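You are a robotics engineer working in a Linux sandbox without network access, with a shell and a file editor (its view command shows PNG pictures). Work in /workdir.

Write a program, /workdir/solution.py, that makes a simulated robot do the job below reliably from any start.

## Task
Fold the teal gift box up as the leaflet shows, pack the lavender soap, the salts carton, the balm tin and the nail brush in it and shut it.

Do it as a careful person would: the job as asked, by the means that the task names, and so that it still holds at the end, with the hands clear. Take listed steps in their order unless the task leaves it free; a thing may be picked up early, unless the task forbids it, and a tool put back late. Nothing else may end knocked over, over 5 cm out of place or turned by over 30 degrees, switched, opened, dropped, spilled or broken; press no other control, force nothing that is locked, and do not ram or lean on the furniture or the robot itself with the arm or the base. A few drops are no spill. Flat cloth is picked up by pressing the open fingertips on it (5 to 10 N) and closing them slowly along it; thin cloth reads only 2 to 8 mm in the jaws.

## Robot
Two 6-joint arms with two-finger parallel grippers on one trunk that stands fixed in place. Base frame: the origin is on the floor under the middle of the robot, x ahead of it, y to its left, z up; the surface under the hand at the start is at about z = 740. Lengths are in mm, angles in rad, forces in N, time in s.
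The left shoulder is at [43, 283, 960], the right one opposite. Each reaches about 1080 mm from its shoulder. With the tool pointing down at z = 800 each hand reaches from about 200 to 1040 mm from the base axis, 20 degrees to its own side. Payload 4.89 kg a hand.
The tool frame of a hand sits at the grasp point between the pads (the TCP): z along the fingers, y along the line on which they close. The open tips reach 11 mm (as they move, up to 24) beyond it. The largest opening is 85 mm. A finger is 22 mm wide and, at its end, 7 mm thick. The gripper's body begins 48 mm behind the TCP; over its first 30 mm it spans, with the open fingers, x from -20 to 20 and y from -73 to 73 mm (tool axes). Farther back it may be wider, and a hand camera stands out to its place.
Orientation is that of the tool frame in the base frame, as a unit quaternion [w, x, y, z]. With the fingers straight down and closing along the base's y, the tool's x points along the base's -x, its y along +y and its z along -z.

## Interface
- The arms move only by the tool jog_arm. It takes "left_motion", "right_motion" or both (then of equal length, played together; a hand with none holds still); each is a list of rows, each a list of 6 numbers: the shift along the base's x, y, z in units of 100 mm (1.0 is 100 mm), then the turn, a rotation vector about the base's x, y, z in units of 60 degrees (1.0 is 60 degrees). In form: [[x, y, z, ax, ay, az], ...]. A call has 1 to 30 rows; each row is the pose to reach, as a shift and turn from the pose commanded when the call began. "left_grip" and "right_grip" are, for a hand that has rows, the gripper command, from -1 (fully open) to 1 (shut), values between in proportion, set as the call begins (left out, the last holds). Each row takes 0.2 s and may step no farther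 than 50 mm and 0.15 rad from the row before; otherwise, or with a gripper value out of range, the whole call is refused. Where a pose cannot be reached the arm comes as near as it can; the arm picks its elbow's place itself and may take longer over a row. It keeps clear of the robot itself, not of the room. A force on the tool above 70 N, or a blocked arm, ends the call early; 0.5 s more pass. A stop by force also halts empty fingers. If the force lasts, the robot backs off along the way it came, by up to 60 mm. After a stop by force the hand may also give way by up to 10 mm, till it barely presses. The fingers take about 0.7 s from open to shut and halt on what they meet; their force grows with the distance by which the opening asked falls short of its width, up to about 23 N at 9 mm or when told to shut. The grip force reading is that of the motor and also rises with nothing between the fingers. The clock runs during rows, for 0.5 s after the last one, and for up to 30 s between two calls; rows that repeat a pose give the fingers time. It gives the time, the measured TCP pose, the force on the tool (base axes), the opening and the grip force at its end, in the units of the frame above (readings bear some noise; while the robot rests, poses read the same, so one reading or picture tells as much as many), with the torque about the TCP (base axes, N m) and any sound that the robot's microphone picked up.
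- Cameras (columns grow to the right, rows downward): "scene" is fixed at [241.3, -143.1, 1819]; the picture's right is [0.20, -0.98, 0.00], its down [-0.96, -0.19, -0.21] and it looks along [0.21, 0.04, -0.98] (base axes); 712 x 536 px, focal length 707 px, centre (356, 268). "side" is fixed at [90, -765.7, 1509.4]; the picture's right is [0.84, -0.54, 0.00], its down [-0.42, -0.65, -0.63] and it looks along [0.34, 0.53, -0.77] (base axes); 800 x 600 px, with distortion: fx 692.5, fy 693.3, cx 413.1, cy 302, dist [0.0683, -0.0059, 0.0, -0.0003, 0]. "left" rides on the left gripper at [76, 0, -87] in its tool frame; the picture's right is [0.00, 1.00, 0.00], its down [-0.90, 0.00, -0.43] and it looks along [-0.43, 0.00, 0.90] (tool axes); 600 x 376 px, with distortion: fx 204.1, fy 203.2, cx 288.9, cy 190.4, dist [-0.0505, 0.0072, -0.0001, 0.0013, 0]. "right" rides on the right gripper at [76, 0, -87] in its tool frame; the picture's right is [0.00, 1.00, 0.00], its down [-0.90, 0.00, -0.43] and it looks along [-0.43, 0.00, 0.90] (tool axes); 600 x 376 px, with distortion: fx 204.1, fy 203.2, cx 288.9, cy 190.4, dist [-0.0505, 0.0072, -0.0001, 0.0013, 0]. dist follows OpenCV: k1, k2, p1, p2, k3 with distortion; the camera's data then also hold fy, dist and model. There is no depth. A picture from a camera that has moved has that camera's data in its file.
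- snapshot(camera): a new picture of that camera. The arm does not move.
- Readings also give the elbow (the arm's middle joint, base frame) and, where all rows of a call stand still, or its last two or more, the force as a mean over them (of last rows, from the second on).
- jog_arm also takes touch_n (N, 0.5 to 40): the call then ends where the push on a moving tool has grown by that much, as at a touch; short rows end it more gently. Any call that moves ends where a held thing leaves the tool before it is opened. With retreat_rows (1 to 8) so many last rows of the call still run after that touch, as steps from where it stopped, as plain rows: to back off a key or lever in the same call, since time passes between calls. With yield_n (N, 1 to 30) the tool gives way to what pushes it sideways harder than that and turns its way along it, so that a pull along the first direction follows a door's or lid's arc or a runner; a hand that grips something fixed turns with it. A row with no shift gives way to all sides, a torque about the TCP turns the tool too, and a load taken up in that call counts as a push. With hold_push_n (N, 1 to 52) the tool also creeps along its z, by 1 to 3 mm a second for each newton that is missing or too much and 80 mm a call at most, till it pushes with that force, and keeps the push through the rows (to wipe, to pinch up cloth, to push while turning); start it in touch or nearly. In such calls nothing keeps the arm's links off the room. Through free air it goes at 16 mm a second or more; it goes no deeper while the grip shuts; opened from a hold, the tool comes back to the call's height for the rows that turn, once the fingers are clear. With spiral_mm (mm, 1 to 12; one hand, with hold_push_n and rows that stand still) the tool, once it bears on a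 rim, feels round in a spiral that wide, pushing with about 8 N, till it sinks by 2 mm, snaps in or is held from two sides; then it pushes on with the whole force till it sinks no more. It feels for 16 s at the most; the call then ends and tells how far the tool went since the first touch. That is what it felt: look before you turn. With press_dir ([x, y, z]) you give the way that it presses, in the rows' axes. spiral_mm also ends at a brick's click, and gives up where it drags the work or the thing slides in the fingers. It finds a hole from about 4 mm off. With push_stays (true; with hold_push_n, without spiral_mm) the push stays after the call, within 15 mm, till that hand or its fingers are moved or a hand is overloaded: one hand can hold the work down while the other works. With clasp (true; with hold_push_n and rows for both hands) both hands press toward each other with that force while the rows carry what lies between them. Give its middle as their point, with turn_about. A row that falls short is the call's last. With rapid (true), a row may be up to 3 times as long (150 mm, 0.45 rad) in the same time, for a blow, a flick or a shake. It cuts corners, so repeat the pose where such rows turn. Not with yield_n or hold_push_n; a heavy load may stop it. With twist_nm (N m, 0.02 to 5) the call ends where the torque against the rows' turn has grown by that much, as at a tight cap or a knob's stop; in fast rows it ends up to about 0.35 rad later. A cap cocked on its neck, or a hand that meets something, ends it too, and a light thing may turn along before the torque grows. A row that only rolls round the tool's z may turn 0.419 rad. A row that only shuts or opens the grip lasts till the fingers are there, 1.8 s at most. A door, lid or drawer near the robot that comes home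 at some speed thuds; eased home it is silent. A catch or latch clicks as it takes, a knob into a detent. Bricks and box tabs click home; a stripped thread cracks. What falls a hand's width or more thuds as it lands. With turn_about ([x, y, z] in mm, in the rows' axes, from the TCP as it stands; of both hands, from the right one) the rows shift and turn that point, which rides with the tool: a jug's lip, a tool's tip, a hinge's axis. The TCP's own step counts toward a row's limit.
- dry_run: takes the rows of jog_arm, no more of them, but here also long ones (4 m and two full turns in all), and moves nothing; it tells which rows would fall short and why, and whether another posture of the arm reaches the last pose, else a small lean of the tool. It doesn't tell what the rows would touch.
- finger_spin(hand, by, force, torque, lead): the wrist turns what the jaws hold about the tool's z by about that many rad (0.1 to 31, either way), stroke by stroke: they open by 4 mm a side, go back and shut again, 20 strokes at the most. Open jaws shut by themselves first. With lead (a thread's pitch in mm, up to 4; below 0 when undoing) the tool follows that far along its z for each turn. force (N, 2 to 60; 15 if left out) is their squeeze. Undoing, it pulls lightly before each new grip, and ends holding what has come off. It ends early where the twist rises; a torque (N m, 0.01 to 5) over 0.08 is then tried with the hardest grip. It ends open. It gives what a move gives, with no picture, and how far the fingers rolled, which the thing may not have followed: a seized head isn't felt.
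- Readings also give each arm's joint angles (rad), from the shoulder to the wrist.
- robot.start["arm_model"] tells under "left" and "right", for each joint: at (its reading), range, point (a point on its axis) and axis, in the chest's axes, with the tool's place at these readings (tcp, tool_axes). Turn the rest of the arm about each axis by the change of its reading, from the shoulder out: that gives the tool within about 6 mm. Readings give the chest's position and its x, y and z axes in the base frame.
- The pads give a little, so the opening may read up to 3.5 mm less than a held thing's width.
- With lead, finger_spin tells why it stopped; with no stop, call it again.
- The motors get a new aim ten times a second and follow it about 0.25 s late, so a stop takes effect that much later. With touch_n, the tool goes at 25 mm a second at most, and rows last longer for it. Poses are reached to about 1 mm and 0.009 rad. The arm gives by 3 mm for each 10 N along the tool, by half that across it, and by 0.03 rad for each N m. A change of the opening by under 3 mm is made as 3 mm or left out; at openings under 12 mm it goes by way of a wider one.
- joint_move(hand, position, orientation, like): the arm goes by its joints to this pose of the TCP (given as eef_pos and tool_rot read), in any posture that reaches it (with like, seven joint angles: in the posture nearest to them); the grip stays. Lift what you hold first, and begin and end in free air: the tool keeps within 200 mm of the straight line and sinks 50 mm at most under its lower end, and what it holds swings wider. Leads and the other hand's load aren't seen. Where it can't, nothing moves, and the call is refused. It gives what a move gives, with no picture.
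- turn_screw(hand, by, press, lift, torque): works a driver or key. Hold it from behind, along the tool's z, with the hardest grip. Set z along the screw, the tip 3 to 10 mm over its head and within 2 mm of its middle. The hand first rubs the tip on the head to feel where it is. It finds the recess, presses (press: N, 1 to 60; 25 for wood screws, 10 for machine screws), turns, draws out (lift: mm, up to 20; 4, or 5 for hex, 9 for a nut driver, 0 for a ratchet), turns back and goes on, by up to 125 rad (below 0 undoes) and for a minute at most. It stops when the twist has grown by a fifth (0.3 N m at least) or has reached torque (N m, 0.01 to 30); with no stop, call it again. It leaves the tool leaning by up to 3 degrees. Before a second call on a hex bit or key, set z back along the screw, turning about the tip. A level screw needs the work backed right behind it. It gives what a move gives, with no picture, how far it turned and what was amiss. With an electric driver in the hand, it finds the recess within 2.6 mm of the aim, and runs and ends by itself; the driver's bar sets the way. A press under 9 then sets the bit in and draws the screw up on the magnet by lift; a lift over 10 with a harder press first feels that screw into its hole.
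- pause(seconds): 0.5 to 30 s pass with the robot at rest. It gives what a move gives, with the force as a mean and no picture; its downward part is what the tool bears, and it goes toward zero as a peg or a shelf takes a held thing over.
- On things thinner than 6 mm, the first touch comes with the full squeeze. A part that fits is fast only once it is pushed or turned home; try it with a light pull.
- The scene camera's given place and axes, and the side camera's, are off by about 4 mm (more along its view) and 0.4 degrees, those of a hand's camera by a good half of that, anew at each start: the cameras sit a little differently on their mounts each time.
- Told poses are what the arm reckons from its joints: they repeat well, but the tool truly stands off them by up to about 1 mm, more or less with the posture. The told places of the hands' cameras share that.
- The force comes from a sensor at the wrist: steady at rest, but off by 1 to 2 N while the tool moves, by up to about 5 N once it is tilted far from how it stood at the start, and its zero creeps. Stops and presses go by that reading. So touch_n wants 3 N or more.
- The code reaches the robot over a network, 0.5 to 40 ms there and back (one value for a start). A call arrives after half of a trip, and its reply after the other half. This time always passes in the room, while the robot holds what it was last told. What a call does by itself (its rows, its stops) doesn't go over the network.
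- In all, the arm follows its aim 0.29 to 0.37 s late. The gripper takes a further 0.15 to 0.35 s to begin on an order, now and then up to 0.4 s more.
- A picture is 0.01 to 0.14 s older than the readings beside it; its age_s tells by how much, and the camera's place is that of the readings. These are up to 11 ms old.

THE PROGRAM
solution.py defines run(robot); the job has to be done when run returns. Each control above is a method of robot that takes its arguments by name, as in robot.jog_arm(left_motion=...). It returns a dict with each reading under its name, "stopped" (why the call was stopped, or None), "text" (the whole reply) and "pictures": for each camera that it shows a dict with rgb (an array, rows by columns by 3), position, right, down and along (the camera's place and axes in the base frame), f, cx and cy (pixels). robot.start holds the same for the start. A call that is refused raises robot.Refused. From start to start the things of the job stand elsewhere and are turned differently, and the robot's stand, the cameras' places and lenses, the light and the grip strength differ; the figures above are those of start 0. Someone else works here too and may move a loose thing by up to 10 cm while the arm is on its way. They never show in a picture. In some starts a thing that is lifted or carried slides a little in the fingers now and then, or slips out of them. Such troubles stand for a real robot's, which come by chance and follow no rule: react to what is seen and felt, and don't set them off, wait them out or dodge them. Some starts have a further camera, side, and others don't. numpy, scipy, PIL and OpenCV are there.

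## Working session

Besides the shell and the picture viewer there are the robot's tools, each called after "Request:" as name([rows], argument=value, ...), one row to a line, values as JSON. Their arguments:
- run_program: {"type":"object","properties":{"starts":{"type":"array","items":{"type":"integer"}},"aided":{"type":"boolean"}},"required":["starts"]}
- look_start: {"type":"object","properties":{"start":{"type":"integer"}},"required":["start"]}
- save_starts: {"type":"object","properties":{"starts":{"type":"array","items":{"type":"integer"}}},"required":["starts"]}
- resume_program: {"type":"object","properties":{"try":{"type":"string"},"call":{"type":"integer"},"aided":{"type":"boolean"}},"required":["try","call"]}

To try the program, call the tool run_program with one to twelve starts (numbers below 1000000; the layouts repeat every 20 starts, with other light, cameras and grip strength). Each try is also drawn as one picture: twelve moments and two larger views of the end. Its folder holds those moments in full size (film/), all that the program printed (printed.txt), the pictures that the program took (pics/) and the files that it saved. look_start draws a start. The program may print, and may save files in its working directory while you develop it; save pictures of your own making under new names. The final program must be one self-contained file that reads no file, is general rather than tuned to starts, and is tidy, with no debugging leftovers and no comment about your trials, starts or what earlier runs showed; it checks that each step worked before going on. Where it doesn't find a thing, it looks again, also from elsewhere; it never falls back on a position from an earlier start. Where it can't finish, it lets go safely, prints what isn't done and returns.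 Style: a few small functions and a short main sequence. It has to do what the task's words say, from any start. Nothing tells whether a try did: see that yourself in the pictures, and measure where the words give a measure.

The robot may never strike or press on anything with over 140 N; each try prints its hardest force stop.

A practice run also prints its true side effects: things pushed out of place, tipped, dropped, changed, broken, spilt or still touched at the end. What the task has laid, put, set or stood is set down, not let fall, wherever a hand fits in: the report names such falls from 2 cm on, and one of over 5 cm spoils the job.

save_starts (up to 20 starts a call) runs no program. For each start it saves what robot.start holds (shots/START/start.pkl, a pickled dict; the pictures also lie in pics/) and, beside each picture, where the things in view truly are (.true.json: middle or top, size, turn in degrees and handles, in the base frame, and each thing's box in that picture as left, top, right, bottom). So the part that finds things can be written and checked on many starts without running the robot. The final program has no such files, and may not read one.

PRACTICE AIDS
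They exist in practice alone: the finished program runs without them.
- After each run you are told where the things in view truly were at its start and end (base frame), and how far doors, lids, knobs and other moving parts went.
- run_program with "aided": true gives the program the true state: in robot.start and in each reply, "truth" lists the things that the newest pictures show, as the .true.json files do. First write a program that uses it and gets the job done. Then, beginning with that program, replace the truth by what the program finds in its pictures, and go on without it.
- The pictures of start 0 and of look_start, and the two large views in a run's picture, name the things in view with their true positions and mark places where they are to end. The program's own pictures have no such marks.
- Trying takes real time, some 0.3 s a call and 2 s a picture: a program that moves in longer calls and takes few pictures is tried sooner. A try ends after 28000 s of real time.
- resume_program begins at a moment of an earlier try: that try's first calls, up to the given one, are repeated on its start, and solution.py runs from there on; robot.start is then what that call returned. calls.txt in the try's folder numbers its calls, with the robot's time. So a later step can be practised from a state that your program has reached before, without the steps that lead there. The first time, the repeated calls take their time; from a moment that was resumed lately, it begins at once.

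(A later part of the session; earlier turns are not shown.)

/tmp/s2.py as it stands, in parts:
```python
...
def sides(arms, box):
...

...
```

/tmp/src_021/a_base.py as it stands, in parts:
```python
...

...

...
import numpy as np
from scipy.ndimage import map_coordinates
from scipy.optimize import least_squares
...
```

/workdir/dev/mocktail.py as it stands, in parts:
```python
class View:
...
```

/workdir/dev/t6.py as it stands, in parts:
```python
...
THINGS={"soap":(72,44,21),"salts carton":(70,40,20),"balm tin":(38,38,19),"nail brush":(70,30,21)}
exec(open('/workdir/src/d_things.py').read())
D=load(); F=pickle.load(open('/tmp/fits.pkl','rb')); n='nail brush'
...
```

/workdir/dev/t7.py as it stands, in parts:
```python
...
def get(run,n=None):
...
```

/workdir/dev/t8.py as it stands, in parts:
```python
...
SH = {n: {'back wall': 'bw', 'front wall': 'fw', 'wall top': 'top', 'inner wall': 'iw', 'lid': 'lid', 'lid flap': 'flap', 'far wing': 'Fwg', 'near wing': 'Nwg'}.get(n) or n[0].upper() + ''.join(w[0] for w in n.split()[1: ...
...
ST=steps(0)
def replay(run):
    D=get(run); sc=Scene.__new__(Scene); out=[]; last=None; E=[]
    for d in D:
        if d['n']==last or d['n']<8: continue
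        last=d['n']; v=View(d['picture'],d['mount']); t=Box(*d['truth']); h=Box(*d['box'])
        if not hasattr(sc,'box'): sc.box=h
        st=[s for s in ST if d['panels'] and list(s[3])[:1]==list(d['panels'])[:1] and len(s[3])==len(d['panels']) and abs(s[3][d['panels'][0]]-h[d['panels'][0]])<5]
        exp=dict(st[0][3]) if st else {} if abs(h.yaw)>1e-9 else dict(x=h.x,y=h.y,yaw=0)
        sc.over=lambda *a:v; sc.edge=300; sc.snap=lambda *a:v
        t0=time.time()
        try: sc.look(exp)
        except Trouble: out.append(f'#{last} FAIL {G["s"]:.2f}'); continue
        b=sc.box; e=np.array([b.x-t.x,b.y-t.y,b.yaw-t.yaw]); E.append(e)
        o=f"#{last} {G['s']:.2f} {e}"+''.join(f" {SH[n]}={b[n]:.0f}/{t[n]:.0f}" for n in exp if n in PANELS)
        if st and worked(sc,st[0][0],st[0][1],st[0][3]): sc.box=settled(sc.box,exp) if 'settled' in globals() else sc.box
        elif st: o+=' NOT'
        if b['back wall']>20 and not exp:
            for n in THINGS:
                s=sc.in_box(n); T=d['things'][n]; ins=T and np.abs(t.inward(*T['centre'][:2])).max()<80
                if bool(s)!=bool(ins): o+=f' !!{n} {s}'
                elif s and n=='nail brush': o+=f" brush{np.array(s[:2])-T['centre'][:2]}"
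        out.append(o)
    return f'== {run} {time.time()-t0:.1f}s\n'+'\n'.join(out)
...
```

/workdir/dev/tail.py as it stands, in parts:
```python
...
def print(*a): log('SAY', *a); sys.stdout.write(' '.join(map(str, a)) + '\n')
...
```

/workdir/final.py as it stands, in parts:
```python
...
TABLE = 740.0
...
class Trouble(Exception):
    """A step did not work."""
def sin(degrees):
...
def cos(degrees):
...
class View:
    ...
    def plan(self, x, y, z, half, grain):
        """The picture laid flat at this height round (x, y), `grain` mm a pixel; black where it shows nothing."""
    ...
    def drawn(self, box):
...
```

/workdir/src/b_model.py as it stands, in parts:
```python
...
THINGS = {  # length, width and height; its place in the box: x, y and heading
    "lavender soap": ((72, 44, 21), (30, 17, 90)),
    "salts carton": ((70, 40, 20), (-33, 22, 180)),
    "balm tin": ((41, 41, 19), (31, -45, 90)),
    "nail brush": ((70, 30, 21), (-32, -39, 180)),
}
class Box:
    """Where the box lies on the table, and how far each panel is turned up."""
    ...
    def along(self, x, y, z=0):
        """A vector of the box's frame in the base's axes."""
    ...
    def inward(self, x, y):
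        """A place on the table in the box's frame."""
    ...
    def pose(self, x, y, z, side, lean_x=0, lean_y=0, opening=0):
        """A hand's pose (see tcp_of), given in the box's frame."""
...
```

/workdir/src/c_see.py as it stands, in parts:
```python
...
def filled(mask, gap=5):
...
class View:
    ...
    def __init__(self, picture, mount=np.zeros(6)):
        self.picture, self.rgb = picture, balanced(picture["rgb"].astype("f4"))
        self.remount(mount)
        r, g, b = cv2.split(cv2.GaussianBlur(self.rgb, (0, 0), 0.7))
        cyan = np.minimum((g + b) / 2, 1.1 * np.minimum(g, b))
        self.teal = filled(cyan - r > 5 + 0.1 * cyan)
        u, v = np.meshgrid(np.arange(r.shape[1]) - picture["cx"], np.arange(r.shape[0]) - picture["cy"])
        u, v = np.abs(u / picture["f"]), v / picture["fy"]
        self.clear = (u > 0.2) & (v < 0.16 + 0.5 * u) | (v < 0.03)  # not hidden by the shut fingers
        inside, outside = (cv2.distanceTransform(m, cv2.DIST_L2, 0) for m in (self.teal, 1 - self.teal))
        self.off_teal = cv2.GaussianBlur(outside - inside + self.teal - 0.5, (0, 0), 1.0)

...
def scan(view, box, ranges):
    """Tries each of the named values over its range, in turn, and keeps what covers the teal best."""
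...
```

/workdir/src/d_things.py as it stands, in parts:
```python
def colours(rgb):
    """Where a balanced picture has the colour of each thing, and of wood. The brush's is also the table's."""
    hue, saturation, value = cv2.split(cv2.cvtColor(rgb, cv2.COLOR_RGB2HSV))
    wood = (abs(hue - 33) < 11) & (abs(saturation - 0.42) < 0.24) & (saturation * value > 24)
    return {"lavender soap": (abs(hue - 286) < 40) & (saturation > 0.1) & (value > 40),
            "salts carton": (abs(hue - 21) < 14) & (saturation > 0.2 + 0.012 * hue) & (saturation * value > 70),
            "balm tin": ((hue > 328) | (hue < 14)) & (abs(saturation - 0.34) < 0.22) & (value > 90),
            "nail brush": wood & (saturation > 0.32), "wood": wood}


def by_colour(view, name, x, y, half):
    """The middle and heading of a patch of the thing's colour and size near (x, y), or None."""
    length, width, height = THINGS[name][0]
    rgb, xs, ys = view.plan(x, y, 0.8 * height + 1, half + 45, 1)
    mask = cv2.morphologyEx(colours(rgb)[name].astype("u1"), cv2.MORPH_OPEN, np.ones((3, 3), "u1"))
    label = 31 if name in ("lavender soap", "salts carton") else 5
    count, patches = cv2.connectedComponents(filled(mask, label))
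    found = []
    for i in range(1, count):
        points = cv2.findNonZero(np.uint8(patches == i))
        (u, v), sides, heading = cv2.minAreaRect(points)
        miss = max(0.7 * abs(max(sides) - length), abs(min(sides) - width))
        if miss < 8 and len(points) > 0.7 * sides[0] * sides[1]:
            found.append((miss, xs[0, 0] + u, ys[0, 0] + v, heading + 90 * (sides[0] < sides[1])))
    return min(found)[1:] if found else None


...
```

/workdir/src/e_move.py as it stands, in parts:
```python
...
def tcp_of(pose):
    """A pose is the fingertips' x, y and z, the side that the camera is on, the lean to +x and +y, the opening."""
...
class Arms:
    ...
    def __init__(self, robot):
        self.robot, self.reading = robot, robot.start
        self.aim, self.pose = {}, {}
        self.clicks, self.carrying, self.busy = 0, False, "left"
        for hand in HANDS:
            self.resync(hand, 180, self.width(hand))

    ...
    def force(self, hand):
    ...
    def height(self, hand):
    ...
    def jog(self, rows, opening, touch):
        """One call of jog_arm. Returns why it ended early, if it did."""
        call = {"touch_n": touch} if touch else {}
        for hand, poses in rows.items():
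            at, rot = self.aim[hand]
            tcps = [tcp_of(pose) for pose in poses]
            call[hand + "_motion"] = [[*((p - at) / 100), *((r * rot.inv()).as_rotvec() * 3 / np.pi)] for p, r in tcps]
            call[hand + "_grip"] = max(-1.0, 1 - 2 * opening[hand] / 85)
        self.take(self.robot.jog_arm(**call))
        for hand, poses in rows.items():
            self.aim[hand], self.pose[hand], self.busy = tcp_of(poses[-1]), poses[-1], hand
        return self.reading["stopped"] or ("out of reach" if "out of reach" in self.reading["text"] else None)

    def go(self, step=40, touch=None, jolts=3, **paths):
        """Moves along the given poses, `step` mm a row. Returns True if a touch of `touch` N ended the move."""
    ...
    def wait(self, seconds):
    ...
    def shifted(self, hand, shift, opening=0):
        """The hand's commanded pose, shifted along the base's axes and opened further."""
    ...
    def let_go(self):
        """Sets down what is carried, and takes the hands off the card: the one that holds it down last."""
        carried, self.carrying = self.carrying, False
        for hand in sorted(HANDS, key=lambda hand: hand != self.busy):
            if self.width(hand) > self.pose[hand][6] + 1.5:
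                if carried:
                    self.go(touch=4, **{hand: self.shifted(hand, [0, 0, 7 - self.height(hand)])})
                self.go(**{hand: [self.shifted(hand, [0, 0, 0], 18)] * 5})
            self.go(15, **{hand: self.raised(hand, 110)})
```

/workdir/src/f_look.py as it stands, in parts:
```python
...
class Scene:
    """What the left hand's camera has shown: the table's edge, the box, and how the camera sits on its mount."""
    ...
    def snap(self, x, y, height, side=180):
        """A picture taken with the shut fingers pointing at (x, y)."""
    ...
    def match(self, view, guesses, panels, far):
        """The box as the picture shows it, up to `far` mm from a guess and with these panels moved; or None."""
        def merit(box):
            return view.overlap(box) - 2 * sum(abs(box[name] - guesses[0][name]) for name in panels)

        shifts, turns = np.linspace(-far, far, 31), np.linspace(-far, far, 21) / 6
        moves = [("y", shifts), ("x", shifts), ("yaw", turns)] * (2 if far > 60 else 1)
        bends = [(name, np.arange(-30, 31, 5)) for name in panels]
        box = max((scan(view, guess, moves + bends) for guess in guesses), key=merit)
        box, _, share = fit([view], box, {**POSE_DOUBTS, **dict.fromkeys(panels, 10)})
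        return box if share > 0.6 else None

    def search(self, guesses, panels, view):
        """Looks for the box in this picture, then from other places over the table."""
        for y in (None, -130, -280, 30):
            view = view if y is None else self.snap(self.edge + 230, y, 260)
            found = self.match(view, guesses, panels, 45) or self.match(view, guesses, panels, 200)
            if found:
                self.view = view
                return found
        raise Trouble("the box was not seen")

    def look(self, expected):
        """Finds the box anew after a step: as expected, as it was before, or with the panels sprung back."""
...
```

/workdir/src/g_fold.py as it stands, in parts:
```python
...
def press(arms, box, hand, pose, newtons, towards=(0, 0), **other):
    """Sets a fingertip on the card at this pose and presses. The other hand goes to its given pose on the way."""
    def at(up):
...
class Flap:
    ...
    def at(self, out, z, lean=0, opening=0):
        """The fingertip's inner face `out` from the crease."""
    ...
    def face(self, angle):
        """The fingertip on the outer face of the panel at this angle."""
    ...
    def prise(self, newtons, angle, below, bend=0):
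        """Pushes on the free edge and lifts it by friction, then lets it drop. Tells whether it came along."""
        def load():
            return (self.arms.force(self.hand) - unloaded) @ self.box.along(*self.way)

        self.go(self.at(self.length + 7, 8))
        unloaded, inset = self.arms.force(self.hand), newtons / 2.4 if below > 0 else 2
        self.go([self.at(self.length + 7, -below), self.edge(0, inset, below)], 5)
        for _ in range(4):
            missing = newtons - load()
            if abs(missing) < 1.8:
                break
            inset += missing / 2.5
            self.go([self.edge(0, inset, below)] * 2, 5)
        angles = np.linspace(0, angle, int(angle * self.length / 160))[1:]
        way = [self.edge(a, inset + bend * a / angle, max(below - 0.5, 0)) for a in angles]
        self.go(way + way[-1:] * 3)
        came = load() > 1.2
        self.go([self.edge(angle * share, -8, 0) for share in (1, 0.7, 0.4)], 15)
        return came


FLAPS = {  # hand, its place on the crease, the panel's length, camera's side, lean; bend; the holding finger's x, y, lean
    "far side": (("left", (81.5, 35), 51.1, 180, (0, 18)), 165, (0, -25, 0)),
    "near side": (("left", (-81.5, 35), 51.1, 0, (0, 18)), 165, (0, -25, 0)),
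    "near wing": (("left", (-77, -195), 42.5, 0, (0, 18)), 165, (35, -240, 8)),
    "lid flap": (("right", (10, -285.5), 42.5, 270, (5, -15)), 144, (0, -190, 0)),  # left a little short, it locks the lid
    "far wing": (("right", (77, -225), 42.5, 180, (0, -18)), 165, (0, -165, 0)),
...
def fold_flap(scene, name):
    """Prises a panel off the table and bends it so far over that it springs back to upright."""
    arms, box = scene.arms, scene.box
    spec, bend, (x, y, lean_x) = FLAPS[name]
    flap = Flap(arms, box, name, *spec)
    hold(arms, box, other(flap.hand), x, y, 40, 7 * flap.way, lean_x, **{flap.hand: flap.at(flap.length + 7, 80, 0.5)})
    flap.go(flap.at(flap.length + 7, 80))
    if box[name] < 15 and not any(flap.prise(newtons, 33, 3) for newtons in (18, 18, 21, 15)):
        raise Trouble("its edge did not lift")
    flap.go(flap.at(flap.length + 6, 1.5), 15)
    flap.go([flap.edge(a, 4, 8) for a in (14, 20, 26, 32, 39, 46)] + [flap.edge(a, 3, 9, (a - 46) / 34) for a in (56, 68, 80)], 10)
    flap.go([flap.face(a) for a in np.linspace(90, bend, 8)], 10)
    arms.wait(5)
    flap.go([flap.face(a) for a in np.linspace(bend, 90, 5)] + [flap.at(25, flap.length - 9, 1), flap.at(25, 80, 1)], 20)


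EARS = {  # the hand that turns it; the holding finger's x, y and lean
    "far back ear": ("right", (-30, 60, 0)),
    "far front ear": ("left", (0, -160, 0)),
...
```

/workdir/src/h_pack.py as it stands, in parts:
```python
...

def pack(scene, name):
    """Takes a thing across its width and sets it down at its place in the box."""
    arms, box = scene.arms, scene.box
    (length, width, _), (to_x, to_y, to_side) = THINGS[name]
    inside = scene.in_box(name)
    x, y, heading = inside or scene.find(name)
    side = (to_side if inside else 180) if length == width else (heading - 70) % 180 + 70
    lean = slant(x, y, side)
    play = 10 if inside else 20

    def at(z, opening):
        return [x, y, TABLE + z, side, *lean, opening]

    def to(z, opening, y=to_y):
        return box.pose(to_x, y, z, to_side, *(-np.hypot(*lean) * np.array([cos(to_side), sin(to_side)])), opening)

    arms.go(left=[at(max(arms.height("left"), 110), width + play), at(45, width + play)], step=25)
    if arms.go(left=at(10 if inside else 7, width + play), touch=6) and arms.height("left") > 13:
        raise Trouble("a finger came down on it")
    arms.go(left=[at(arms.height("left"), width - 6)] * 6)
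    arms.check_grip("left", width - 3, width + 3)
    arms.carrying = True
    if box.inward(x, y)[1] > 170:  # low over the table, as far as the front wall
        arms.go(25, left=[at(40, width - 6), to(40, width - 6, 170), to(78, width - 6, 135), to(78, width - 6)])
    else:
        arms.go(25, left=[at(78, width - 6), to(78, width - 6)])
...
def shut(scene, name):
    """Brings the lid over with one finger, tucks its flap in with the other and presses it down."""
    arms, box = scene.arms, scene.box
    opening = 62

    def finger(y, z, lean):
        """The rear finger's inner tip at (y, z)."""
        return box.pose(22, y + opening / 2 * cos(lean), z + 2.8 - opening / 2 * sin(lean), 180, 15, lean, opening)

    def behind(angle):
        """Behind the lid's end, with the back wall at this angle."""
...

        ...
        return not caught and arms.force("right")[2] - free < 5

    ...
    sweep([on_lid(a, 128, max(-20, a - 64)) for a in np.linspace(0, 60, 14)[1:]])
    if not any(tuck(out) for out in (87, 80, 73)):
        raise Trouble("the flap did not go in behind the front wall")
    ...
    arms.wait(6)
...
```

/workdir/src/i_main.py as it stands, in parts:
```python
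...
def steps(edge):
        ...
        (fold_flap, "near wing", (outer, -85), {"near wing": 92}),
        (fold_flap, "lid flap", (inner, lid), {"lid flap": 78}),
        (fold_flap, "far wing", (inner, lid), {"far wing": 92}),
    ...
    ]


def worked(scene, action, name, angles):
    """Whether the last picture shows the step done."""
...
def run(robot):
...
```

View /workdir/v/m.png

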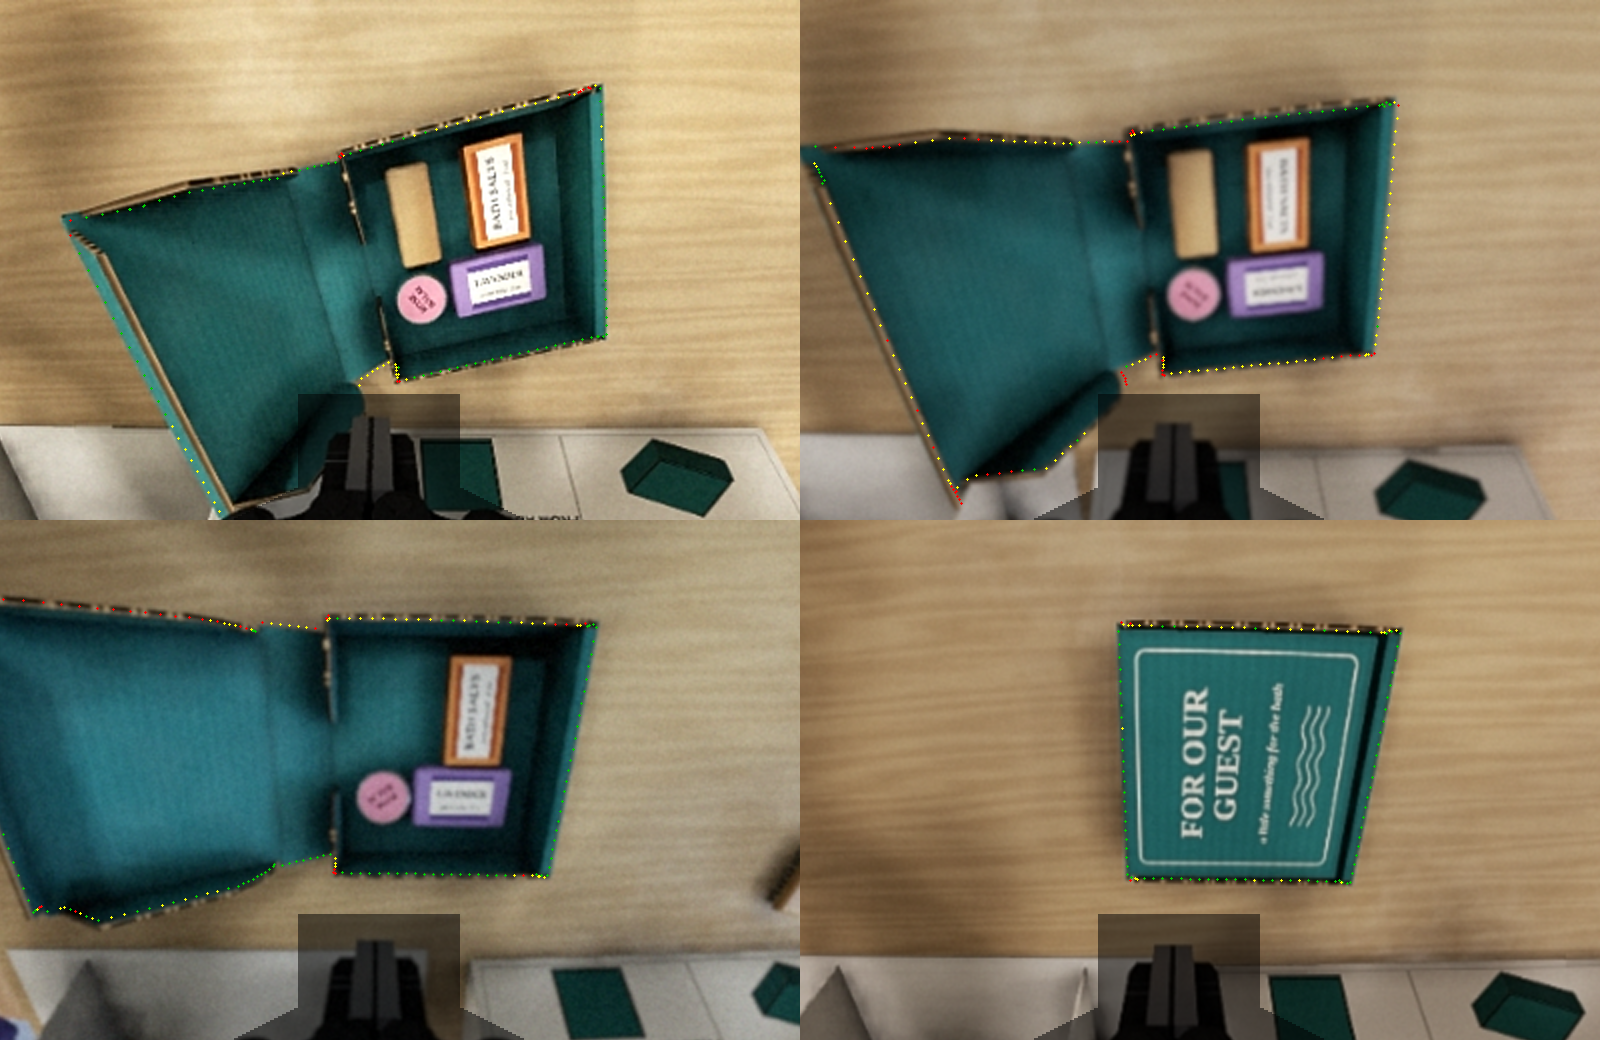

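```bash
cd /workdir; cp -r src /tmp/src_022; python3 - <<'E'
import re
def sub(f,a,b):
    s=open(f).read(); assert s.count(a)==1,(f,a,s.count(a)); open(f,'w').write(s.replace(a,b))
# holes in the teal
sub('src/c_see.py','''        self.teal = filled(cyan - r > 5 + 0.1 * cyan)
''','''        self.teal = filled(cyan - r > 5 + 0.1 * cyan)
        for patch in cv2.findContours(self.teal, cv2.RETR_EXTERNAL, cv2.CHAIN_APPROX_SIMPLE)[0]:
            cv2.fillPoly(self.teal, [patch], 1)  # with what lies in the box
''')
# let_go order by force
sub('src/e_move.py','self.clicks, self.carrying, self.busy = 0, False, "left"','self.clicks, self.carrying = 0, False')
sub('src/e_move.py','self.aim[hand], self.pose[hand], self.busy = tcp_of(poses[-1]), poses[-1], hand','self.aim[hand], self.pose[hand] = tcp_of(poses[-1]), poses[-1]')
sub('src/e_move.py','key=lambda hand: hand != self.busy','key=lambda hand: self.force(hand)[2]')
sub('src/f_look.py','''for y in (None, -130, -280, 30):
            view = view if y is None else self.snap(self.edge + 230, y, 260)''','''for y in (None, -110, -240, 30):
            view = view if y is None else self.snap(min(self.edge + 230, 500), y, 260)''')
# flaps
sub('src/g_fold.py','inset += missing / 2.5','inset = min(inset + missing / 2.5, 22)')
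sub('src/g_fold.py','''"far side": (("left", (81.5, 35), 51.1, 180, (0, 18)), 165, (0, -25, 0)),
    "near side": (("left", (-81.5, 35), 51.1, 0, (0, 18)), 165, (0, -25, 0)),''','''"far side": (("left", (81.5, 25), 51.1, 180, (0, 18)), 165, (0, -12, 0)),
    "near side": (("left", (-81.5, 25), 51.1, 0, (0, 18)), 165, (0, -12, 0)),''')
sub('src/g_fold.py','(5, -15)), 144,','(5, -15)), 147,')
sub('src/g_fold.py','x, y, 40, 7 * flap.way','x, y, 46, 9 * flap.way')
sub('src/g_fold.py','''    if box[name] < 15 and not any(flap.prise(newtons, 33, 3) for newtons in (18, 18, 21, 15)):
        raise Trouble("its edge did not lift")
''','''    for newtons in (18, 18, 21, 15):
        if flap.prise(newtons, 33, 3):
            break
''')
sub('src/g_fold.py','''    arms.wait(5)
    flap.go([flap.face(a) for a in np.linspace(bend, 90, 5)] + [flap.at(25, flap.length - 9, 1), flap.at(25, 80, 1)], 20)
''','''    arms.wait(5)
    bent = arms.force(flap.hand)
    flap.go([flap.face(a) for a in np.linspace(bend, 90, 5)] + [flap.at(25, flap.length - 9, 1), flap.at(25, 80, 1)], 20)
    if np.linalg.norm(arms.force(flap.hand) - bent) < 1.7:
        raise Trouble("the finger slipped over its edge")
''')
sub('src/i_main.py','{"lid flap": 78}','{"lid flap": 80}')
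# shut
s=open('src/h_pack.py').read()
a=s.index('    opening = 62\n'); b=s.index('    if not any(tuck(out)')
s=s[:a]+'''    opening, start, bent = 62, min(box["back wall"], 60), np.clip(box["lid"], 0, 55)

    def finger(y, z, lean):
        """The rear finger's inner tip at (y, z)."""
        return box.pose(22, y + opening / 2 * cos(lean), z + 2.8 - opening / 2 * sin(lean), 180, 15, lean, opening)

    def behind(angle):
        """Behind the lid's end, with the back wall at this angle."""
        slopes = np.array([angle, angle + bent, max(angle + bent, 70), angle + bent - 90])
        y, z = np.array([-cos(slopes), sin(slopes)]) @ [51.2, 152.8, -18.5, 1.5]
        return finger(y - 81.5, z + 1.5, -20)

    def on_lid(angle, out, lean):
        """On the lid, `out` from its crease, with the lid this far down from upright."""
        return finger(-81.5 + out * sin(angle) - 1.5 * cos(angle), 52.7 + out * cos(angle) + 1.5 * sin(angle), lean)

    def sweep(poses):
        if arms.go(right=poses, touch=14):
            raise Trouble("the lid caught on something")

    def tuck(out):
        """Lowers the flap, drawn in by the front finger. Tells whether it went in behind the front wall."""
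        sweep([on_lid(60, out, -4)])
        free = arms.force("right")[2]
        sweep([on_lid(a, out, a - 64) for a in np.linspace(60, 73, 5)[1:]])
        caught = arms.go(right=on_lid(78, out, 14), touch=7)
        return not caught and arms.force("right")[2] - free < 5

    press(arms, box, "left", box.pose(-43, 80, 58.5, 180, -24, 28), 16, right=box.pose(25, -260, 240, 180, 15, -20, opening))
    arms.go(right=[behind(start) + [0, 0, up, 0, 0, 0, 22] for up in (80, 0)])
    sweep([behind(a) for a in np.linspace(start, 90, 13)])
    sweep([on_lid(a, np.interp(a, (20, 48), (134, 87)), max(-20, a - 64)) for a in np.linspace(bent, 56, 14)[1:]])
'''+s[b:]
open('src/h_pack.py','w').write(s)
sub('src/h_pack.py','''    arms.go(left=[at(max(arms.height("left"), 110), width + play), at(45, width + play)], step=25)
''','''    if not inside and box.inward(x, y)[1] < 140:
        draw_off(arms, box, x, y)
        raise Trouble("it lay too close to the box")
    arms.go(left=[at(max(arms.height("left"), 110), width + play), at(45, width + play)], step=25)
''')
sub('src/h_pack.py','''def pack(scene, name):''','''def draw_off(arms, box, x, y):
    """Draws the thing at (x, y) away from the front wall, under a fingertip."""
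    arms.go(25, left=[[x, y, TABLE + z, 90, 0, 0, 0] for z in (110, 50)])
    arms.go(left=arms.shifted("left", [0, 0, -35]), touch=5)
    arms.go(10, left=arms.shifted("left", box.along(0, 80, -1.5)))


def pack(scene, name):''')
E
./build.sh; export OMP_NUM_THREADS=1; python3 dev/t8.py $(ls runs | grep -E '^02[12]') > /tmp/new8.txt; mkdir -p /tmp/old && cp -r src /tmp/src_new; cp /tmp/src_022/c_see.py src/c_see.py;  python3 dev/t8.py $(ls runs | grep -E '^02[12]') > /tmp/old8.txt; cp /tmp/src_new/c_see.py src/c_see.py; python3 - <<'E'
import re,numpy as np
for f in('/tmp/old8.txt','/tmp/new8.txt'):
    E=[];bad=[];run=''
    for l in open(f):
        if l.startswith('=='): run=l.split()[1]; continue
        m=re.match(r'#\d+ (\S+) \[(.*?)\]',l)
        if not m: bad.append(run+' '+l.strip()); continue
        e=np.array(m.group(2).split(),float)
        if np.abs(e).max()>3 or '!!' in l: bad.append(run+' '+l.strip())
        else: E.append([*e,float(m.group(1))])
    E=np.array(E); print(f,len(E),E.mean(0).round(2),E.std(0).round(2),'min share',np.sort(E[:,3])[:5],'bad',len(bad))
print('\n'.join(bad[:40]))
E
```

```text
Still running in the background as job /tmp/bash_jobs.1000/997dbb5f15d1 (pid 8258).
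```

```bash
cd /workdir; J=/tmp/bash_jobs.1000/997dbb5f15d1; cat $J/rc 2>/dev/null; cat $J/stdout $J/stderr; pgrep -af t8.py; wc -l /tmp/new8.txt /tmp/old8.txt; grep -c findContours src/c_see.py /tmp/src_new/c_see.py
```

```text
0
/tmp/old8.txt 463 [ 0.14 -0.45 -0.1   0.91] [0.86 1.12 0.43 0.08] min share [0.6  0.6  0.61 0.61 0.61] bad 139
/tmp/new8.txt 483 [ 0.18 -0.47 -0.08  0.91] [0.84 1.12 0.41 0.08] min share [0.61 0.61 0.61 0.61 0.62] bad 119
021_start12 #246 FAIL 0.58
021_start12 #260 FAIL 0.38
021_start12 #274 FAIL 0.39
021_start12 #288 FAIL 0.37
021_start12 #302 FAIL 0.46
021_start12 #321 0.90 [0.4 -7.2 0.2] bw=113/88 lid=87/92
021_start3 #269 FAIL 0.56
021_start3 #283 FAIL 0.38
021_start3 #299 FAIL 0.41
021_start3 #317 FAIL 0.38
021_start3 #331 FAIL 0.40
021_start3 #342 FAIL 0.55
021_start3 #344 FAIL 0.52
021_start3 #346 FAIL 0.30
021_start3 #357 FAIL 0.59
021_start3 #359 FAIL 0.53
021_start3 #361 FAIL 0.54
021_start3 #372 FAIL 0.58
021_start3 #374 FAIL 0.43
021_start3 #376 FAIL 0.54
021_start3 #387 FAIL 0.60
021_start3 #389 FAIL 0.53
021_start3 #391 FAIL 0.34
021_start3 #402 FAIL 0.59
021_start3 #404 FAIL 0.53
021_start3 #406 FAIL 0.38
021_start40 #244 FAIL 0.55
021_start40 #258 FAIL 0.41
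021_start40 #272 FAIL 0.39
021_start40 #286 FAIL 0.42
021_start40 #300 FAIL 0.39
021_start40 #319 0.86 [0.7 -7.2 -0. ] bw=109/88 lid=90/92
021_start41 #258 FAIL 0.51
021_start41 #272 FAIL 0.38
021_start41 #290 FAIL 0.39
021_start41 #304 FAIL 0.40
021_start41 #322 FAIL 0.33
021_start41 #341 0.90 [0.6 -8.8 0.1] bw=111/88 lid=88/92
021_start42 #244 FAIL 0.58
021_start42 #258 FAIL 0.41
  624 /tmp/new8.txt
  624 /tmp/old8.txt
 1248 total
src/c_see.py:1
/tmp/src_new/c_see.py:1
```

```bash
cd /workdir; sed -i "s/h\[d\['panels'\]\[0\]\])<5\]/h[d['panels'][0]])<12]/" dev/t8.py; cat > dev/s4.py <<'E'
import re,sys,numpy as np
for f in sys.argv[2:]:
    E=[];bad=[];run=''
    for l in open(f):
        if l.startswith('=='): run=l.split()[1]; continue
        if not run.startswith(sys.argv[1]): continue
        m=re.match(r'#\d+ (\S+) \[(.*?)\]',l)
        if not m: bad.append(run+' '+l.strip()); continue
        e=np.array(m.group(2).split(),float)
        if np.abs(e).max()>3 or '!!' in l: bad.append(run+' '+l.strip())
        else: E.append([*e,float(m.group(1))])
    E=np.array(E); print(f,len(E),E.mean(0).round(2),E.std(0).round(2),'min share',np.sort(E[:,3])[:8],'bad',len(bad))
print('\n'.join(bad[:30]))
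E
python3 dev/s4.py 022 /tmp/old8.txt /tmp/new8.txt; awk '/^== 022/{r=$2} r && /lid=/{print r,$0}' /tmp/new8.txt | awk '{c[$1]++} c[$1]<=2'
```

```text
/tmp/old8.txt 280 [ 0.17 -0.82 -0.    0.93] [0.72 1.03 0.34 0.06] min share [0.78 0.79 0.79 0.79 0.79 0.8  0.8  0.8 ] bad 51
/tmp/new8.txt 303 [ 0.2  -0.83  0.01  0.92] [0.72 1.   0.37 0.06] min share [0.71 0.72 0.73 0.75 0.77 0.79 0.79 0.79] bad 28
022_start14 #359 FAIL 0.30
022_start14 #361 0.71 [-2.6 8.8 -0.2] bw=41/42 lid=21/24 NOT
022_start16 #357 FAIL 0.48
022_start16 #359 0.87 [1.6 -5.8 0.4] bw=35/42 lid=36/26 NOT
022_start19 #341 0.60 [ 6.7 -38.2  0.1] bw=37/42 lid=52/25 NOT
022_start19 #352 FAIL 0.55
022_start19 #363 FAIL 0.55
022_start19 #374 FAIL 0.58
022_start19 #385 FAIL 0.54
022_start19 #396 FAIL 0.57
022_start5 #158 0.95 [-0.6 -3.3 0.3] fw=88/90 top=55/81 iw=99/98
022_start5 #220 0.92 [0.2 -3.6 0.3] flap=75/76
022_start5 #243 0.91 [-0.2 -3.4 0.4] Fwg=96/93
022_start5 #269 0.92 [-1.1 -3.1 -0.5]
022_start5 #293 0.91 [-1.4 -3.6 -0.4]
022_start5 #307 0.93 [-1.3 -3.2 -0.4]
022_start5 #321 0.93 [-1.3 -3.1 -0.4]
022_start5 #335 0.91 [-1.1 -3.4 -0.4] brush[0.4 -2. ]
022_start5 #348 FAIL 0.25
022_start5 #350 FAIL 0.21
022_start6 #348 0.62 [ 7.1 -46.5  0.4] bw=39/42 lid=52/25 NOT
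022_start6 #350 FAIL 0.52
022_start6 #352 0.74 [12.3 -84.  -0.1] bw=50/42 lid=49/25 NOT
022_start6 #363 0.73 [ 13.6 -100.8  -0.1] bw=46/42 lid=60/25 NOT
022_start6 #374 0.68 [13.2 -92.4  0.2] bw=53/42 lid=49/25 NOT
022_start6 #385 0.77 [14.2 -99.1  0.1] bw=55/42 lid=48/25 NOT
022_start6 #396 0.70 [13.8 -96.2  0.1] bw=59/42 lid=43/25 NOT
022_start6 #407 0.68 [13.8 -97.8  0.3] bw=55/42 lid=48/25 NOT
022_start10 #328 0.83 [0.1 -1.  0.1] bw=45/46 lid=44/42 NOT
022_start10 #339 0.98 [-0.2 -0.9 -0.1] bw=46/46 lid=43/42 NOT
022_start11 #317 0.87 [0.5 -0.6 1. ] bw=35/42 lid=37/26 NOT
022_start11 #319 0.94 [0. -0.6 0.9] bw=35/42 lid=35/26 NOT
022_start14 #361 0.71 [-2.6 8.8 -0.2] bw=41/42 lid=21/24 NOT
022_start14 #372 0.87 [-0.3 -2.9 -0.4] bw=41/42 lid=26/24 NOT
022_start16 #359 0.87 [1.6 -5.8 0.4] bw=35/42 lid=36/26 NOT
022_start16 #361 0.77 [1.5 -2.1 0.3] bw=36/42 lid=35/26 NOT
022_start18 #328 0.98 [-0.1 -0.6 -0. ] bw=88/88 lid=91/93
022_start19 #341 0.60 [ 6.7 -38.2  0.1] bw=37/42 lid=52/25 NOT
022_start4 #317 0.88 [-0.4 0.2 -0.9] bw=25/42 lid=41/25 NOT
022_start4 #328 0.83 [0.2 0.2 -0.8] bw=30/42 lid=39/25 NOT
022_start49 #327 0.99 [1.2 -0.8 0.3] bw=88/88 lid=105/93
022_start55 #341 0.98 [0.3 -0.3 0.5] bw=87/88 lid=90/92
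022_start6 #348 0.62 [ 7.1 -46.5  0.4] bw=39/42 lid=52/25 NOT
022_start6 #352 0.74 [12.3 -84.  -0.1] bw=50/42 lid=49/25 NOT
```

```bash
cd /workdir; export OMP_NUM_THREADS=1; cat > dev/t14.py <<'E'
exec(open('/workdir/dev/t7.py').read().split('if __name__')[0])
ims=[]
for a in sys.argv[1:]:
    run,n=a.split(':'); d=get(run,int(n)); v=View(d['picture'],d['mount']); t=Box(*d['truth'])
    im=v.picture['rgb'][:,:,::-1].copy(); m=np.dstack([v.teal*255,v.drawn(t)*160,v.teal*0]).astype('u1')
    ims.append(np.hstack([im[:270,40:480],m[:270,40:480]]))
cv2.imwrite('/workdir/v/m.png',np.vstack([np.hstack(ims[i:i+2]) for i in range(0,len(ims),2)]))
E
python3 dev/t14.py 022_start5:348 022_start6:348 022_start14:359 022_start16:357 022_start19:341 022_start5:335
```

```text
(no output)
```

View /workdir/v/m.png

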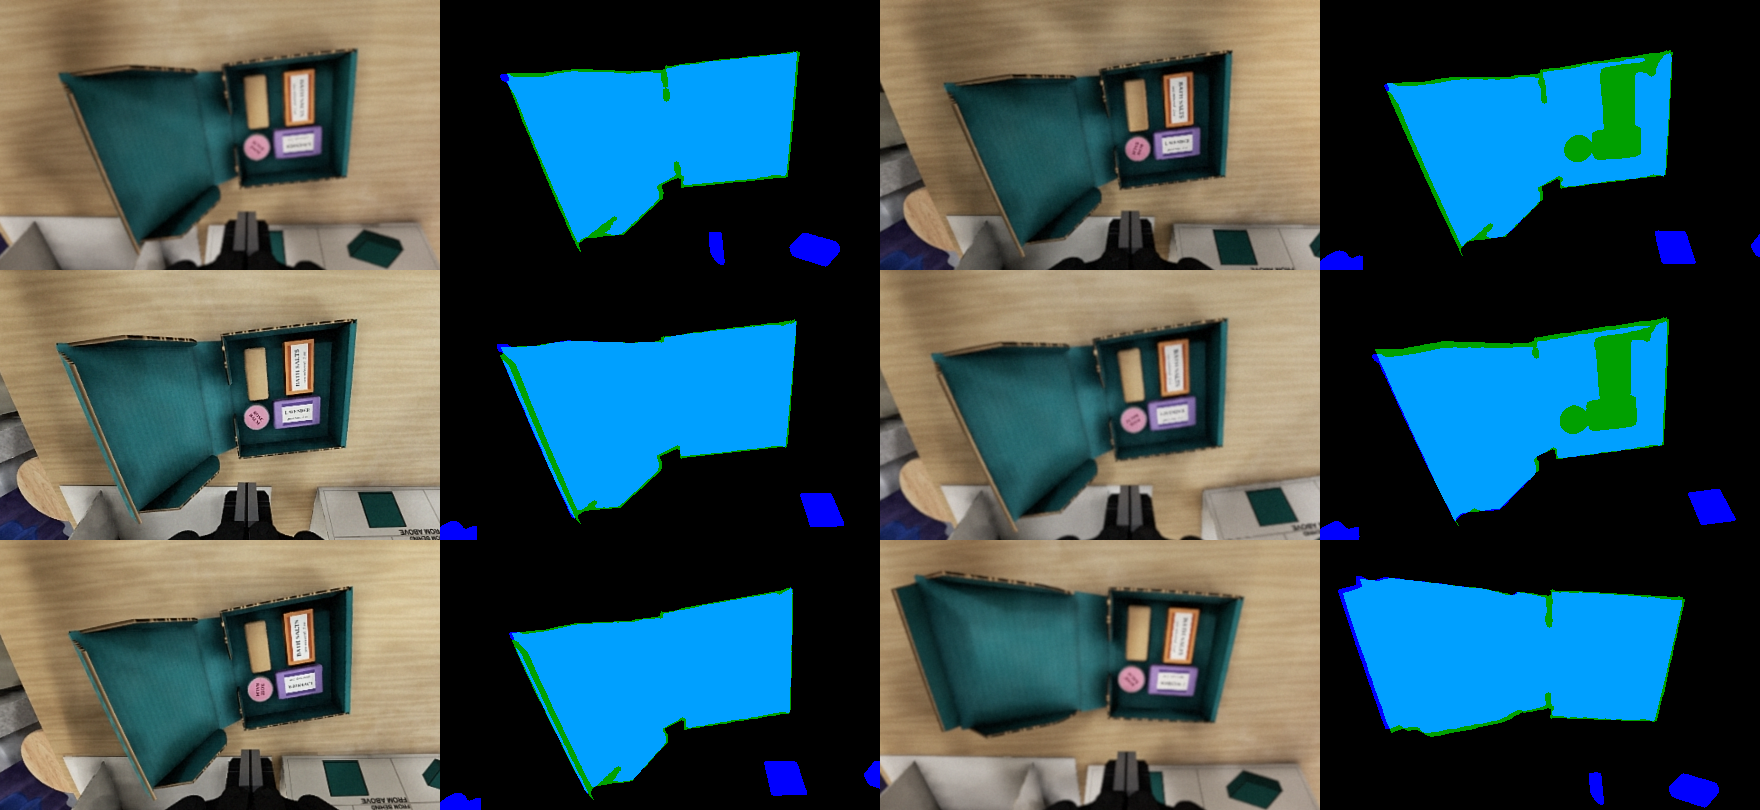

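```bash
cd /workdir; export OMP_NUM_THREADS=1; python3 - <<'E'
def sub(f,a,b):
    s=open(f).read(); assert s.count(a)==1,(f,a,s.count(a)); open(f,'w').write(s.replace(a,b))
sub('src/c_see.py','''        self.teal = filled(cyan - r > 5 + 0.1 * cyan)
        for patch in cv2.findContours(self.teal, cv2.RETR_EXTERNAL, cv2.CHAIN_APPROX_SIMPLE)[0]:
            cv2.fillPoly(self.teal, [patch], 1)  # with what lies in the box
''','''        self.teal = filled(cyan - r > 5 + 0.1 * cyan)
        self.teal |= binary_erosion(binary_fill_holes(filled(self.teal, 19)), iterations=5)  # with what lies in the box
''')
sub('src/a_base.py','from scipy.ndimage import map_coordinates','from scipy.ndimage import binary_erosion, binary_fill_holes, map_coordinates')
sub('src/f_look.py','''        moves = [("y", shifts), ("x", shifts), ("yaw", turns)] * (2 if far > 60 else 1)
        bends = [(name, np.arange(-30, 31, 5)) for name in panels]
        box = max((scan(view, guess, moves + bends) for guess in guesses), key=merit)
''','''        moves = [("y", shifts), ("x", shifts), ("yaw", turns)]
        bends = [(name, np.arange(-30, 31, 5)) for name in panels]
        box = max((scan(view, guess, order * 2) for guess in guesses for order in (moves + bends, bends + moves)), key=merit)
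''')
E
cat > dev/t15.py <<'E'
# looks after the first shut, from the true state before it
exec(open('/workdir/dev/t8.py').read().split('def replay')[0])
def one(run):
    D=get(run); k=[i for i,d in enumerate(D) if 'lid' in d['panels']]
    if not k: return run
    d=D[k[0]]; p=Box(*D[k[0]-1]['truth']); sc=Scene.__new__(Scene); sc.box=Box(p.x,p.y,p.yaw,{**Box(*d['box']).angles,'back wall':37,'lid':0})
    v=View(d['picture'],d['mount']); t=Box(*d['truth']); sc.over=lambda *a:v; sc.edge=300; sc.snap=lambda *a:v; t0=time.time()
    try: sc.look(ST[-1][3])
    except Trouble: return f'{run} FAIL {G["s"]:.2f}'
    b=sc.box
    return f"{run} {time.time()-t0:.1f}s {G['s']:.2f} {np.array([b.x-t.x,b.y-t.y,b.yaw-t.yaw])}"+''.join(f" {SH[n]}={b[n]:.0f}/{t[n]:.0f}" for n in ('back wall','lid','lid flap'))+f" {worked(sc,shut,'lid',ST[-1][3])}"
from multiprocessing import Pool
for r in Pool(2).imap(one,sys.argv[1:]): print(r)
E
time python3 dev/t15.py $(ls runs | grep -E '^02[12]')
```

```text
021_start12 2.5s 0.99 [1.  2.5 0.2] bw=85/88 lid=92/92 flap=83/88 True
021_start3 3.0s 0.95 [ 0.1  2.3 -1.1] bw=38/38 lid=-0/-0 flap=82/84 False
021_start40 2.0s 0.99 [ 1.3  2.5 -0.2] bw=85/88 lid=111/92 flap=84/88 True
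021_start41 3.3s 0.99 [0.9 1.  0. ] bw=84/88 lid=110/92 flap=80/88 True
021_start42 2.8s 0.99 [0.5 0.4 0.5] bw=84/88 lid=140/92 flap=81/87 True
021_start47 3.2s 0.96 [-0.3  2.1 -0.8] bw=39/38 lid=-1/-1 flap=83/84 False
021_start49 3.0s 1.00 [-0.1  0.9 -0.1] bw=86/88 lid=91/92 flap=82/87 True
021_start55 2.4s 0.98 [ 0.5  0.2 -0.7] bw=53/50 lid=51/54 flap=84/86 False
021_start57 2.5s 0.99 [-0.8  1.1 -0.2] bw=83/88 lid=141/92 flap=82/88 True
021_start8 1.9s 0.99 [-0.6  2.5 -0.1] bw=38/38 lid=-1/-0 flap=84/84 False
022_start10 2.6s 0.86 [ 0.1 -1.1  0. ] bw=46/46 lid=43/42 flap=72/74 False
022_start11 2.7s 0.74 [ 1.7 -0.3  1.9] bw=67/42 lid=0/26 flap=75/65 False
022_start13
022_start14 2.3s 0.80 [ 0.1 -2.   0.1] bw=58/42 lid=6/24 flap=80/68 False
022_start16 2.8s 0.81 [ 1.6 -2.1  0.2] bw=31/42 lid=39/26 flap=69/61 False
022_start18 1.9s 0.98 [-0.2 -0.6 -0.1] bw=87/88 lid=110/93 flap=74/86 True
022_start19 2.7s 0.84 [ 0.1 -0.6  0.1] bw=55/42 lid=11/25 flap=74/64 False
022_start4 1.9s 0.87 [-0.4  0.3 -1. ] bw=21/42 lid=45/25 flap=76/65 False
022_start49 2.2s 0.99 [ 1.2 -0.7  0.3] bw=88/88 lid=100/93 flap=80/87 True
022_start5 2.7s 0.71 [-0.6 -3.6  1.3] bw=67/42 lid=-2/25 flap=74/64 False
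022_start55 1.9s 0.98 [ 0.4 -0.2  0.4] bw=87/88 lid=100/92 flap=73/88 True
022_start6 2.6s 0.70 [ 0.9 -0.5  0.4] bw=69/42 lid=-5/25 flap=70/62 False
real	0m28.890s
user	0m54.056s
sys	0m0.821s
```

```bash
cd /workdir; export OMP_NUM_THREADS=1; cat dev/t11.py | head -40; python3 - <<'E'
exec(open('/workdir/dev/t7.py').read().split('if __name__')[0])
import json
for n in (403,405,407,409,411):
    f=f'/workdir/runs/022_start13/pics/{n}_left'; j=json.load(open(f+'.json'))
    if n==403: print(list(j))
    d=get('022_start13',352); p=dict(d['picture']); p['rgb']=cv2.imread(f+'.png')[:,:,::-1].copy()
    for k in('position','right','down','along'): p[k]=np.array(j.get(k,j.get('camera',{}).get(k)))
    v=View(p,d['mount']); c=get('022_start13',373)['things']['balm tin']['centre']
    rgb,xs,ys=v.plan(c[0],c[1],19,12,1); h=cv2.cvtColor(rgb,cv2.COLOR_RGB2HSV).reshape(-1,3); print(n,np.percentile(h,[10,50,90],0).round(2).T.tolist())
E
```

```text
exec(open('/workdir/dev/t7.py').read().split('if __name__')[0])
import glob,json,collections
def job(r):
    D=get(r.split('/')[-1]); m=D[-1]['mount']; out=[]; cnt=collections.Counter(); worst=collections.defaultdict(float)
    pos={n:{tuple(d['things'][n]['centre'][:2])+(d['things'][n]['yaw'],) for d in D if d['things'][n]} for n in THINGS}
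    for f in sorted(glob.glob(r+'/pics/*_left.json'))[1:]:
        p={k:(np.array(v) if isinstance(v,list) else v) for k,v in json.load(open(f)).items()}
        p['rgb']=cv2.imread(f[:-4]+'png')[...,::-1]; v=View(p,m)
        c=v.eye+v.axes[2]*(v.eye[2]-750)/-v.axes[2][2]*0.5
        for n in list(THINGS)[:3]:
            s=by_colour(v,n,c[0],c[1],150)
            vis=[q for q in pos[n] if max(abs(q[0]-c[0]),abs(q[1]-c[1]))<150]
            if s:
                q=min(pos[n],key=lambda q:np.hypot(q[0]-s[0],q[1]-s[1])); e=np.hypot(q[0]-s[0],q[1]-s[1]); a=0 if 'tin' in n else abs((q[2]-s[2]+90)%180-90)
                cnt[n[-4:]]+=1; worst[n[-4:]]=round(max(worst[n[-4:]],e),1)
                if e>5 or a>5: out.append(f'{f[-13:]} {n} e{e:.0f} a{a:.0f}')
    return r[-7:],dict(cnt),{k:float(v) for k,v in worst.items()},out
from multiprocessing import Pool
for x in Pool(2).imap(job,sorted(glob.glob('/workdir/runs/%s_*'%sys.argv[1]))): print(*x)
['position', 'right', 'down', 'along', 'f', 'cx', 'cy', 'fy', 'dist', 'model', 'age_s']
403 [[18.18, 19.77, 21.04], [0.09, 0.09, 0.1], [241.12, 242.35, 243.71]]
405 [[26.82, 28.02, 29.21], [0.18, 0.18, 0.19], [143.5, 145.87, 149.32]]
407 [[21.2, 22.44, 23.79], [0.14, 0.14, 0.14], [159.05, 160.94, 164.51]]
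409 [[28.6, 29.71, 31.3], [0.19, 0.2, 0.21], [117.95, 119.57, 121.26]]
411 [[24.31, 25.6, 27.26], [0.15, 0.16, 0.16], [129.97, 132.22, 134.8]]
```

```bash
cd /workdir; export OMP_NUM_THREADS=1; python3 - <<'E'
def sub(f,a,b):
    s=open(f).read(); assert s.count(a)==1,(f,a,s.count(a)); open(f,'w').write(s.replace(a,b))
sub('src/d_things.py','''"""Where a balanced picture has the colour of each thing, and of wood. The brush's is also the table's."""''','''"""Where a balanced picture has each colour. The brush's is also the table's; the tin's underside is silver."""''')
sub('src/d_things.py','''"nail brush": wood & (saturation > 0.32), "wood": wood}''','''"nail brush": wood & (saturation > 0.32), "wood": wood, "silver": (saturation < 0.26) & (value > 90)}''')
sub('src/d_things.py','''def by_colour(view, name, x, y, half):''','''def by_colour(view, name, x, y, half, colour=None):''')
sub('src/d_things.py','''colours(rgb)[name].astype''','''colours(rgb)[colour or name].astype''')
sub('src/d_things.py','''        if miss < 8 and len(points) > 0.7 * sides[0] * sides[1]:
            found.append((miss, xs[0, 0] + u, ys[0, 0] + v, heading + 90 * (sides[0] < sides[1])))
    return min(found)[1:] if found else None
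''','''        if miss < 8 and 0.7 < len(points) / (sides[0] * sides[1]) < (0.88 if colour else 2):
            found.append((miss, xs[0, 0] + u, ys[0, 0] + v, heading + 90 * (sides[0] < sides[1])))
    if not found and name == "balm tin" and not colour:
        return by_colour(view, name, x, y, half, "silver")
    return min(found)[1:] if found else None
''')
s=open('dev/t11.py').read()
s=s.replace("for n in list(THINGS)[:3]:","for n in ['balm tin']:").replace("by_colour(v,n,c[0],c[1],150)","by_colour(v,n,c[0],c[1],150,'silver')")
open('dev/t16.py','w').write(s)
E
time (timeout 270 python3 dev/t16.py 022; timeout 270 python3 dev/t16.py 021) | cut -c1-400
```

```text
start10 {} {} []
start11 {' tin': 1} {' tin': 1.6} []
start13 {' tin': 15} {' tin': 1.1} []
start14 {} {} []
start16 {} {} []
start18 {' tin': 1} {' tin': 184.8} ['326_left.json balm tin e185 a0']
start19 {} {} []
_start4 {} {} []
start49 {' tin': 2} {' tin': 253.2} ['288_left.json balm tin e253 a0']
_start5 {} {} []
start55 {} {} []
_start6 {} {} []
start12 {} {} []
_start3 {} {} []
start40 {' tin': 4} {' tin': 308.4} ['005_left.json balm tin e181 a0', '305_left.json balm tin e306 a0', '319_left.json balm tin e306 a0', '334_left.json balm tin e308 a0']
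start41 {} {} []
start42 {} {} []
start47 {} {} []
start49 {' tin': 3} {' tin': 254.5} ['297_left.json balm tin e254 a0', '312_left.json balm tin e255 a0', '331_left.json balm tin e254 a0']
start55 {} {} []
start57 {} {} []
_start8 {} {} []
real	0m47.968s
user	1m19.166s
sys	0m9.129s
```

```bash
cd /workdir; export OMP_NUM_THREADS=1; python3 - <<'E'
exec(open('/workdir/dev/t7.py').read().split('if __name__')[0])
import json
ims=[]
for r,n in (('022_start18',326),('022_start49',288),('021_start40',5),('021_start40',319),('021_start49',312),('022_start13',407)):
    f=f'/workdir/runs/{r}/pics/{n:03}_left.json'; m=get(r)[-1]['mount']
    p={k:(np.array(v) if isinstance(v,list) else v) for k,v in json.load(open(f)).items()}
    p['rgb']=cv2.imread(f[:-4]+'png')[...,::-1]; v=View(p,m); c=v.eye+v.axes[2]*(v.eye[2]-750)/-v.axes[2][2]*0.5
    s=by_colour(v,'balm tin',c[0],c[1],150,'silver'); rgb,xs,ys=v.plan(s[0],s[1],16,70,0.6)
    ims.append(np.vstack([np.clip(rgb[...,::-1],0,255).astype('u1'),np.dstack([colours(rgb)['silver']*255]*3).astype('u1')])); print(r,n,np.array(s))
cv2.imwrite('v/m.png',np.hstack(ims))
E
```

```text
022_start18 326 [722.  239.3  90. ]
022_start49 288 [619.7  22.   90. ]
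021_start40 5 [283.5 206.1 180. ]
021_start40 319 [669.2 239.7   4.4]
021_start49 312 [620.   21.7  90. ]
022_start13 407 [490.7  22.7  90. ]
```

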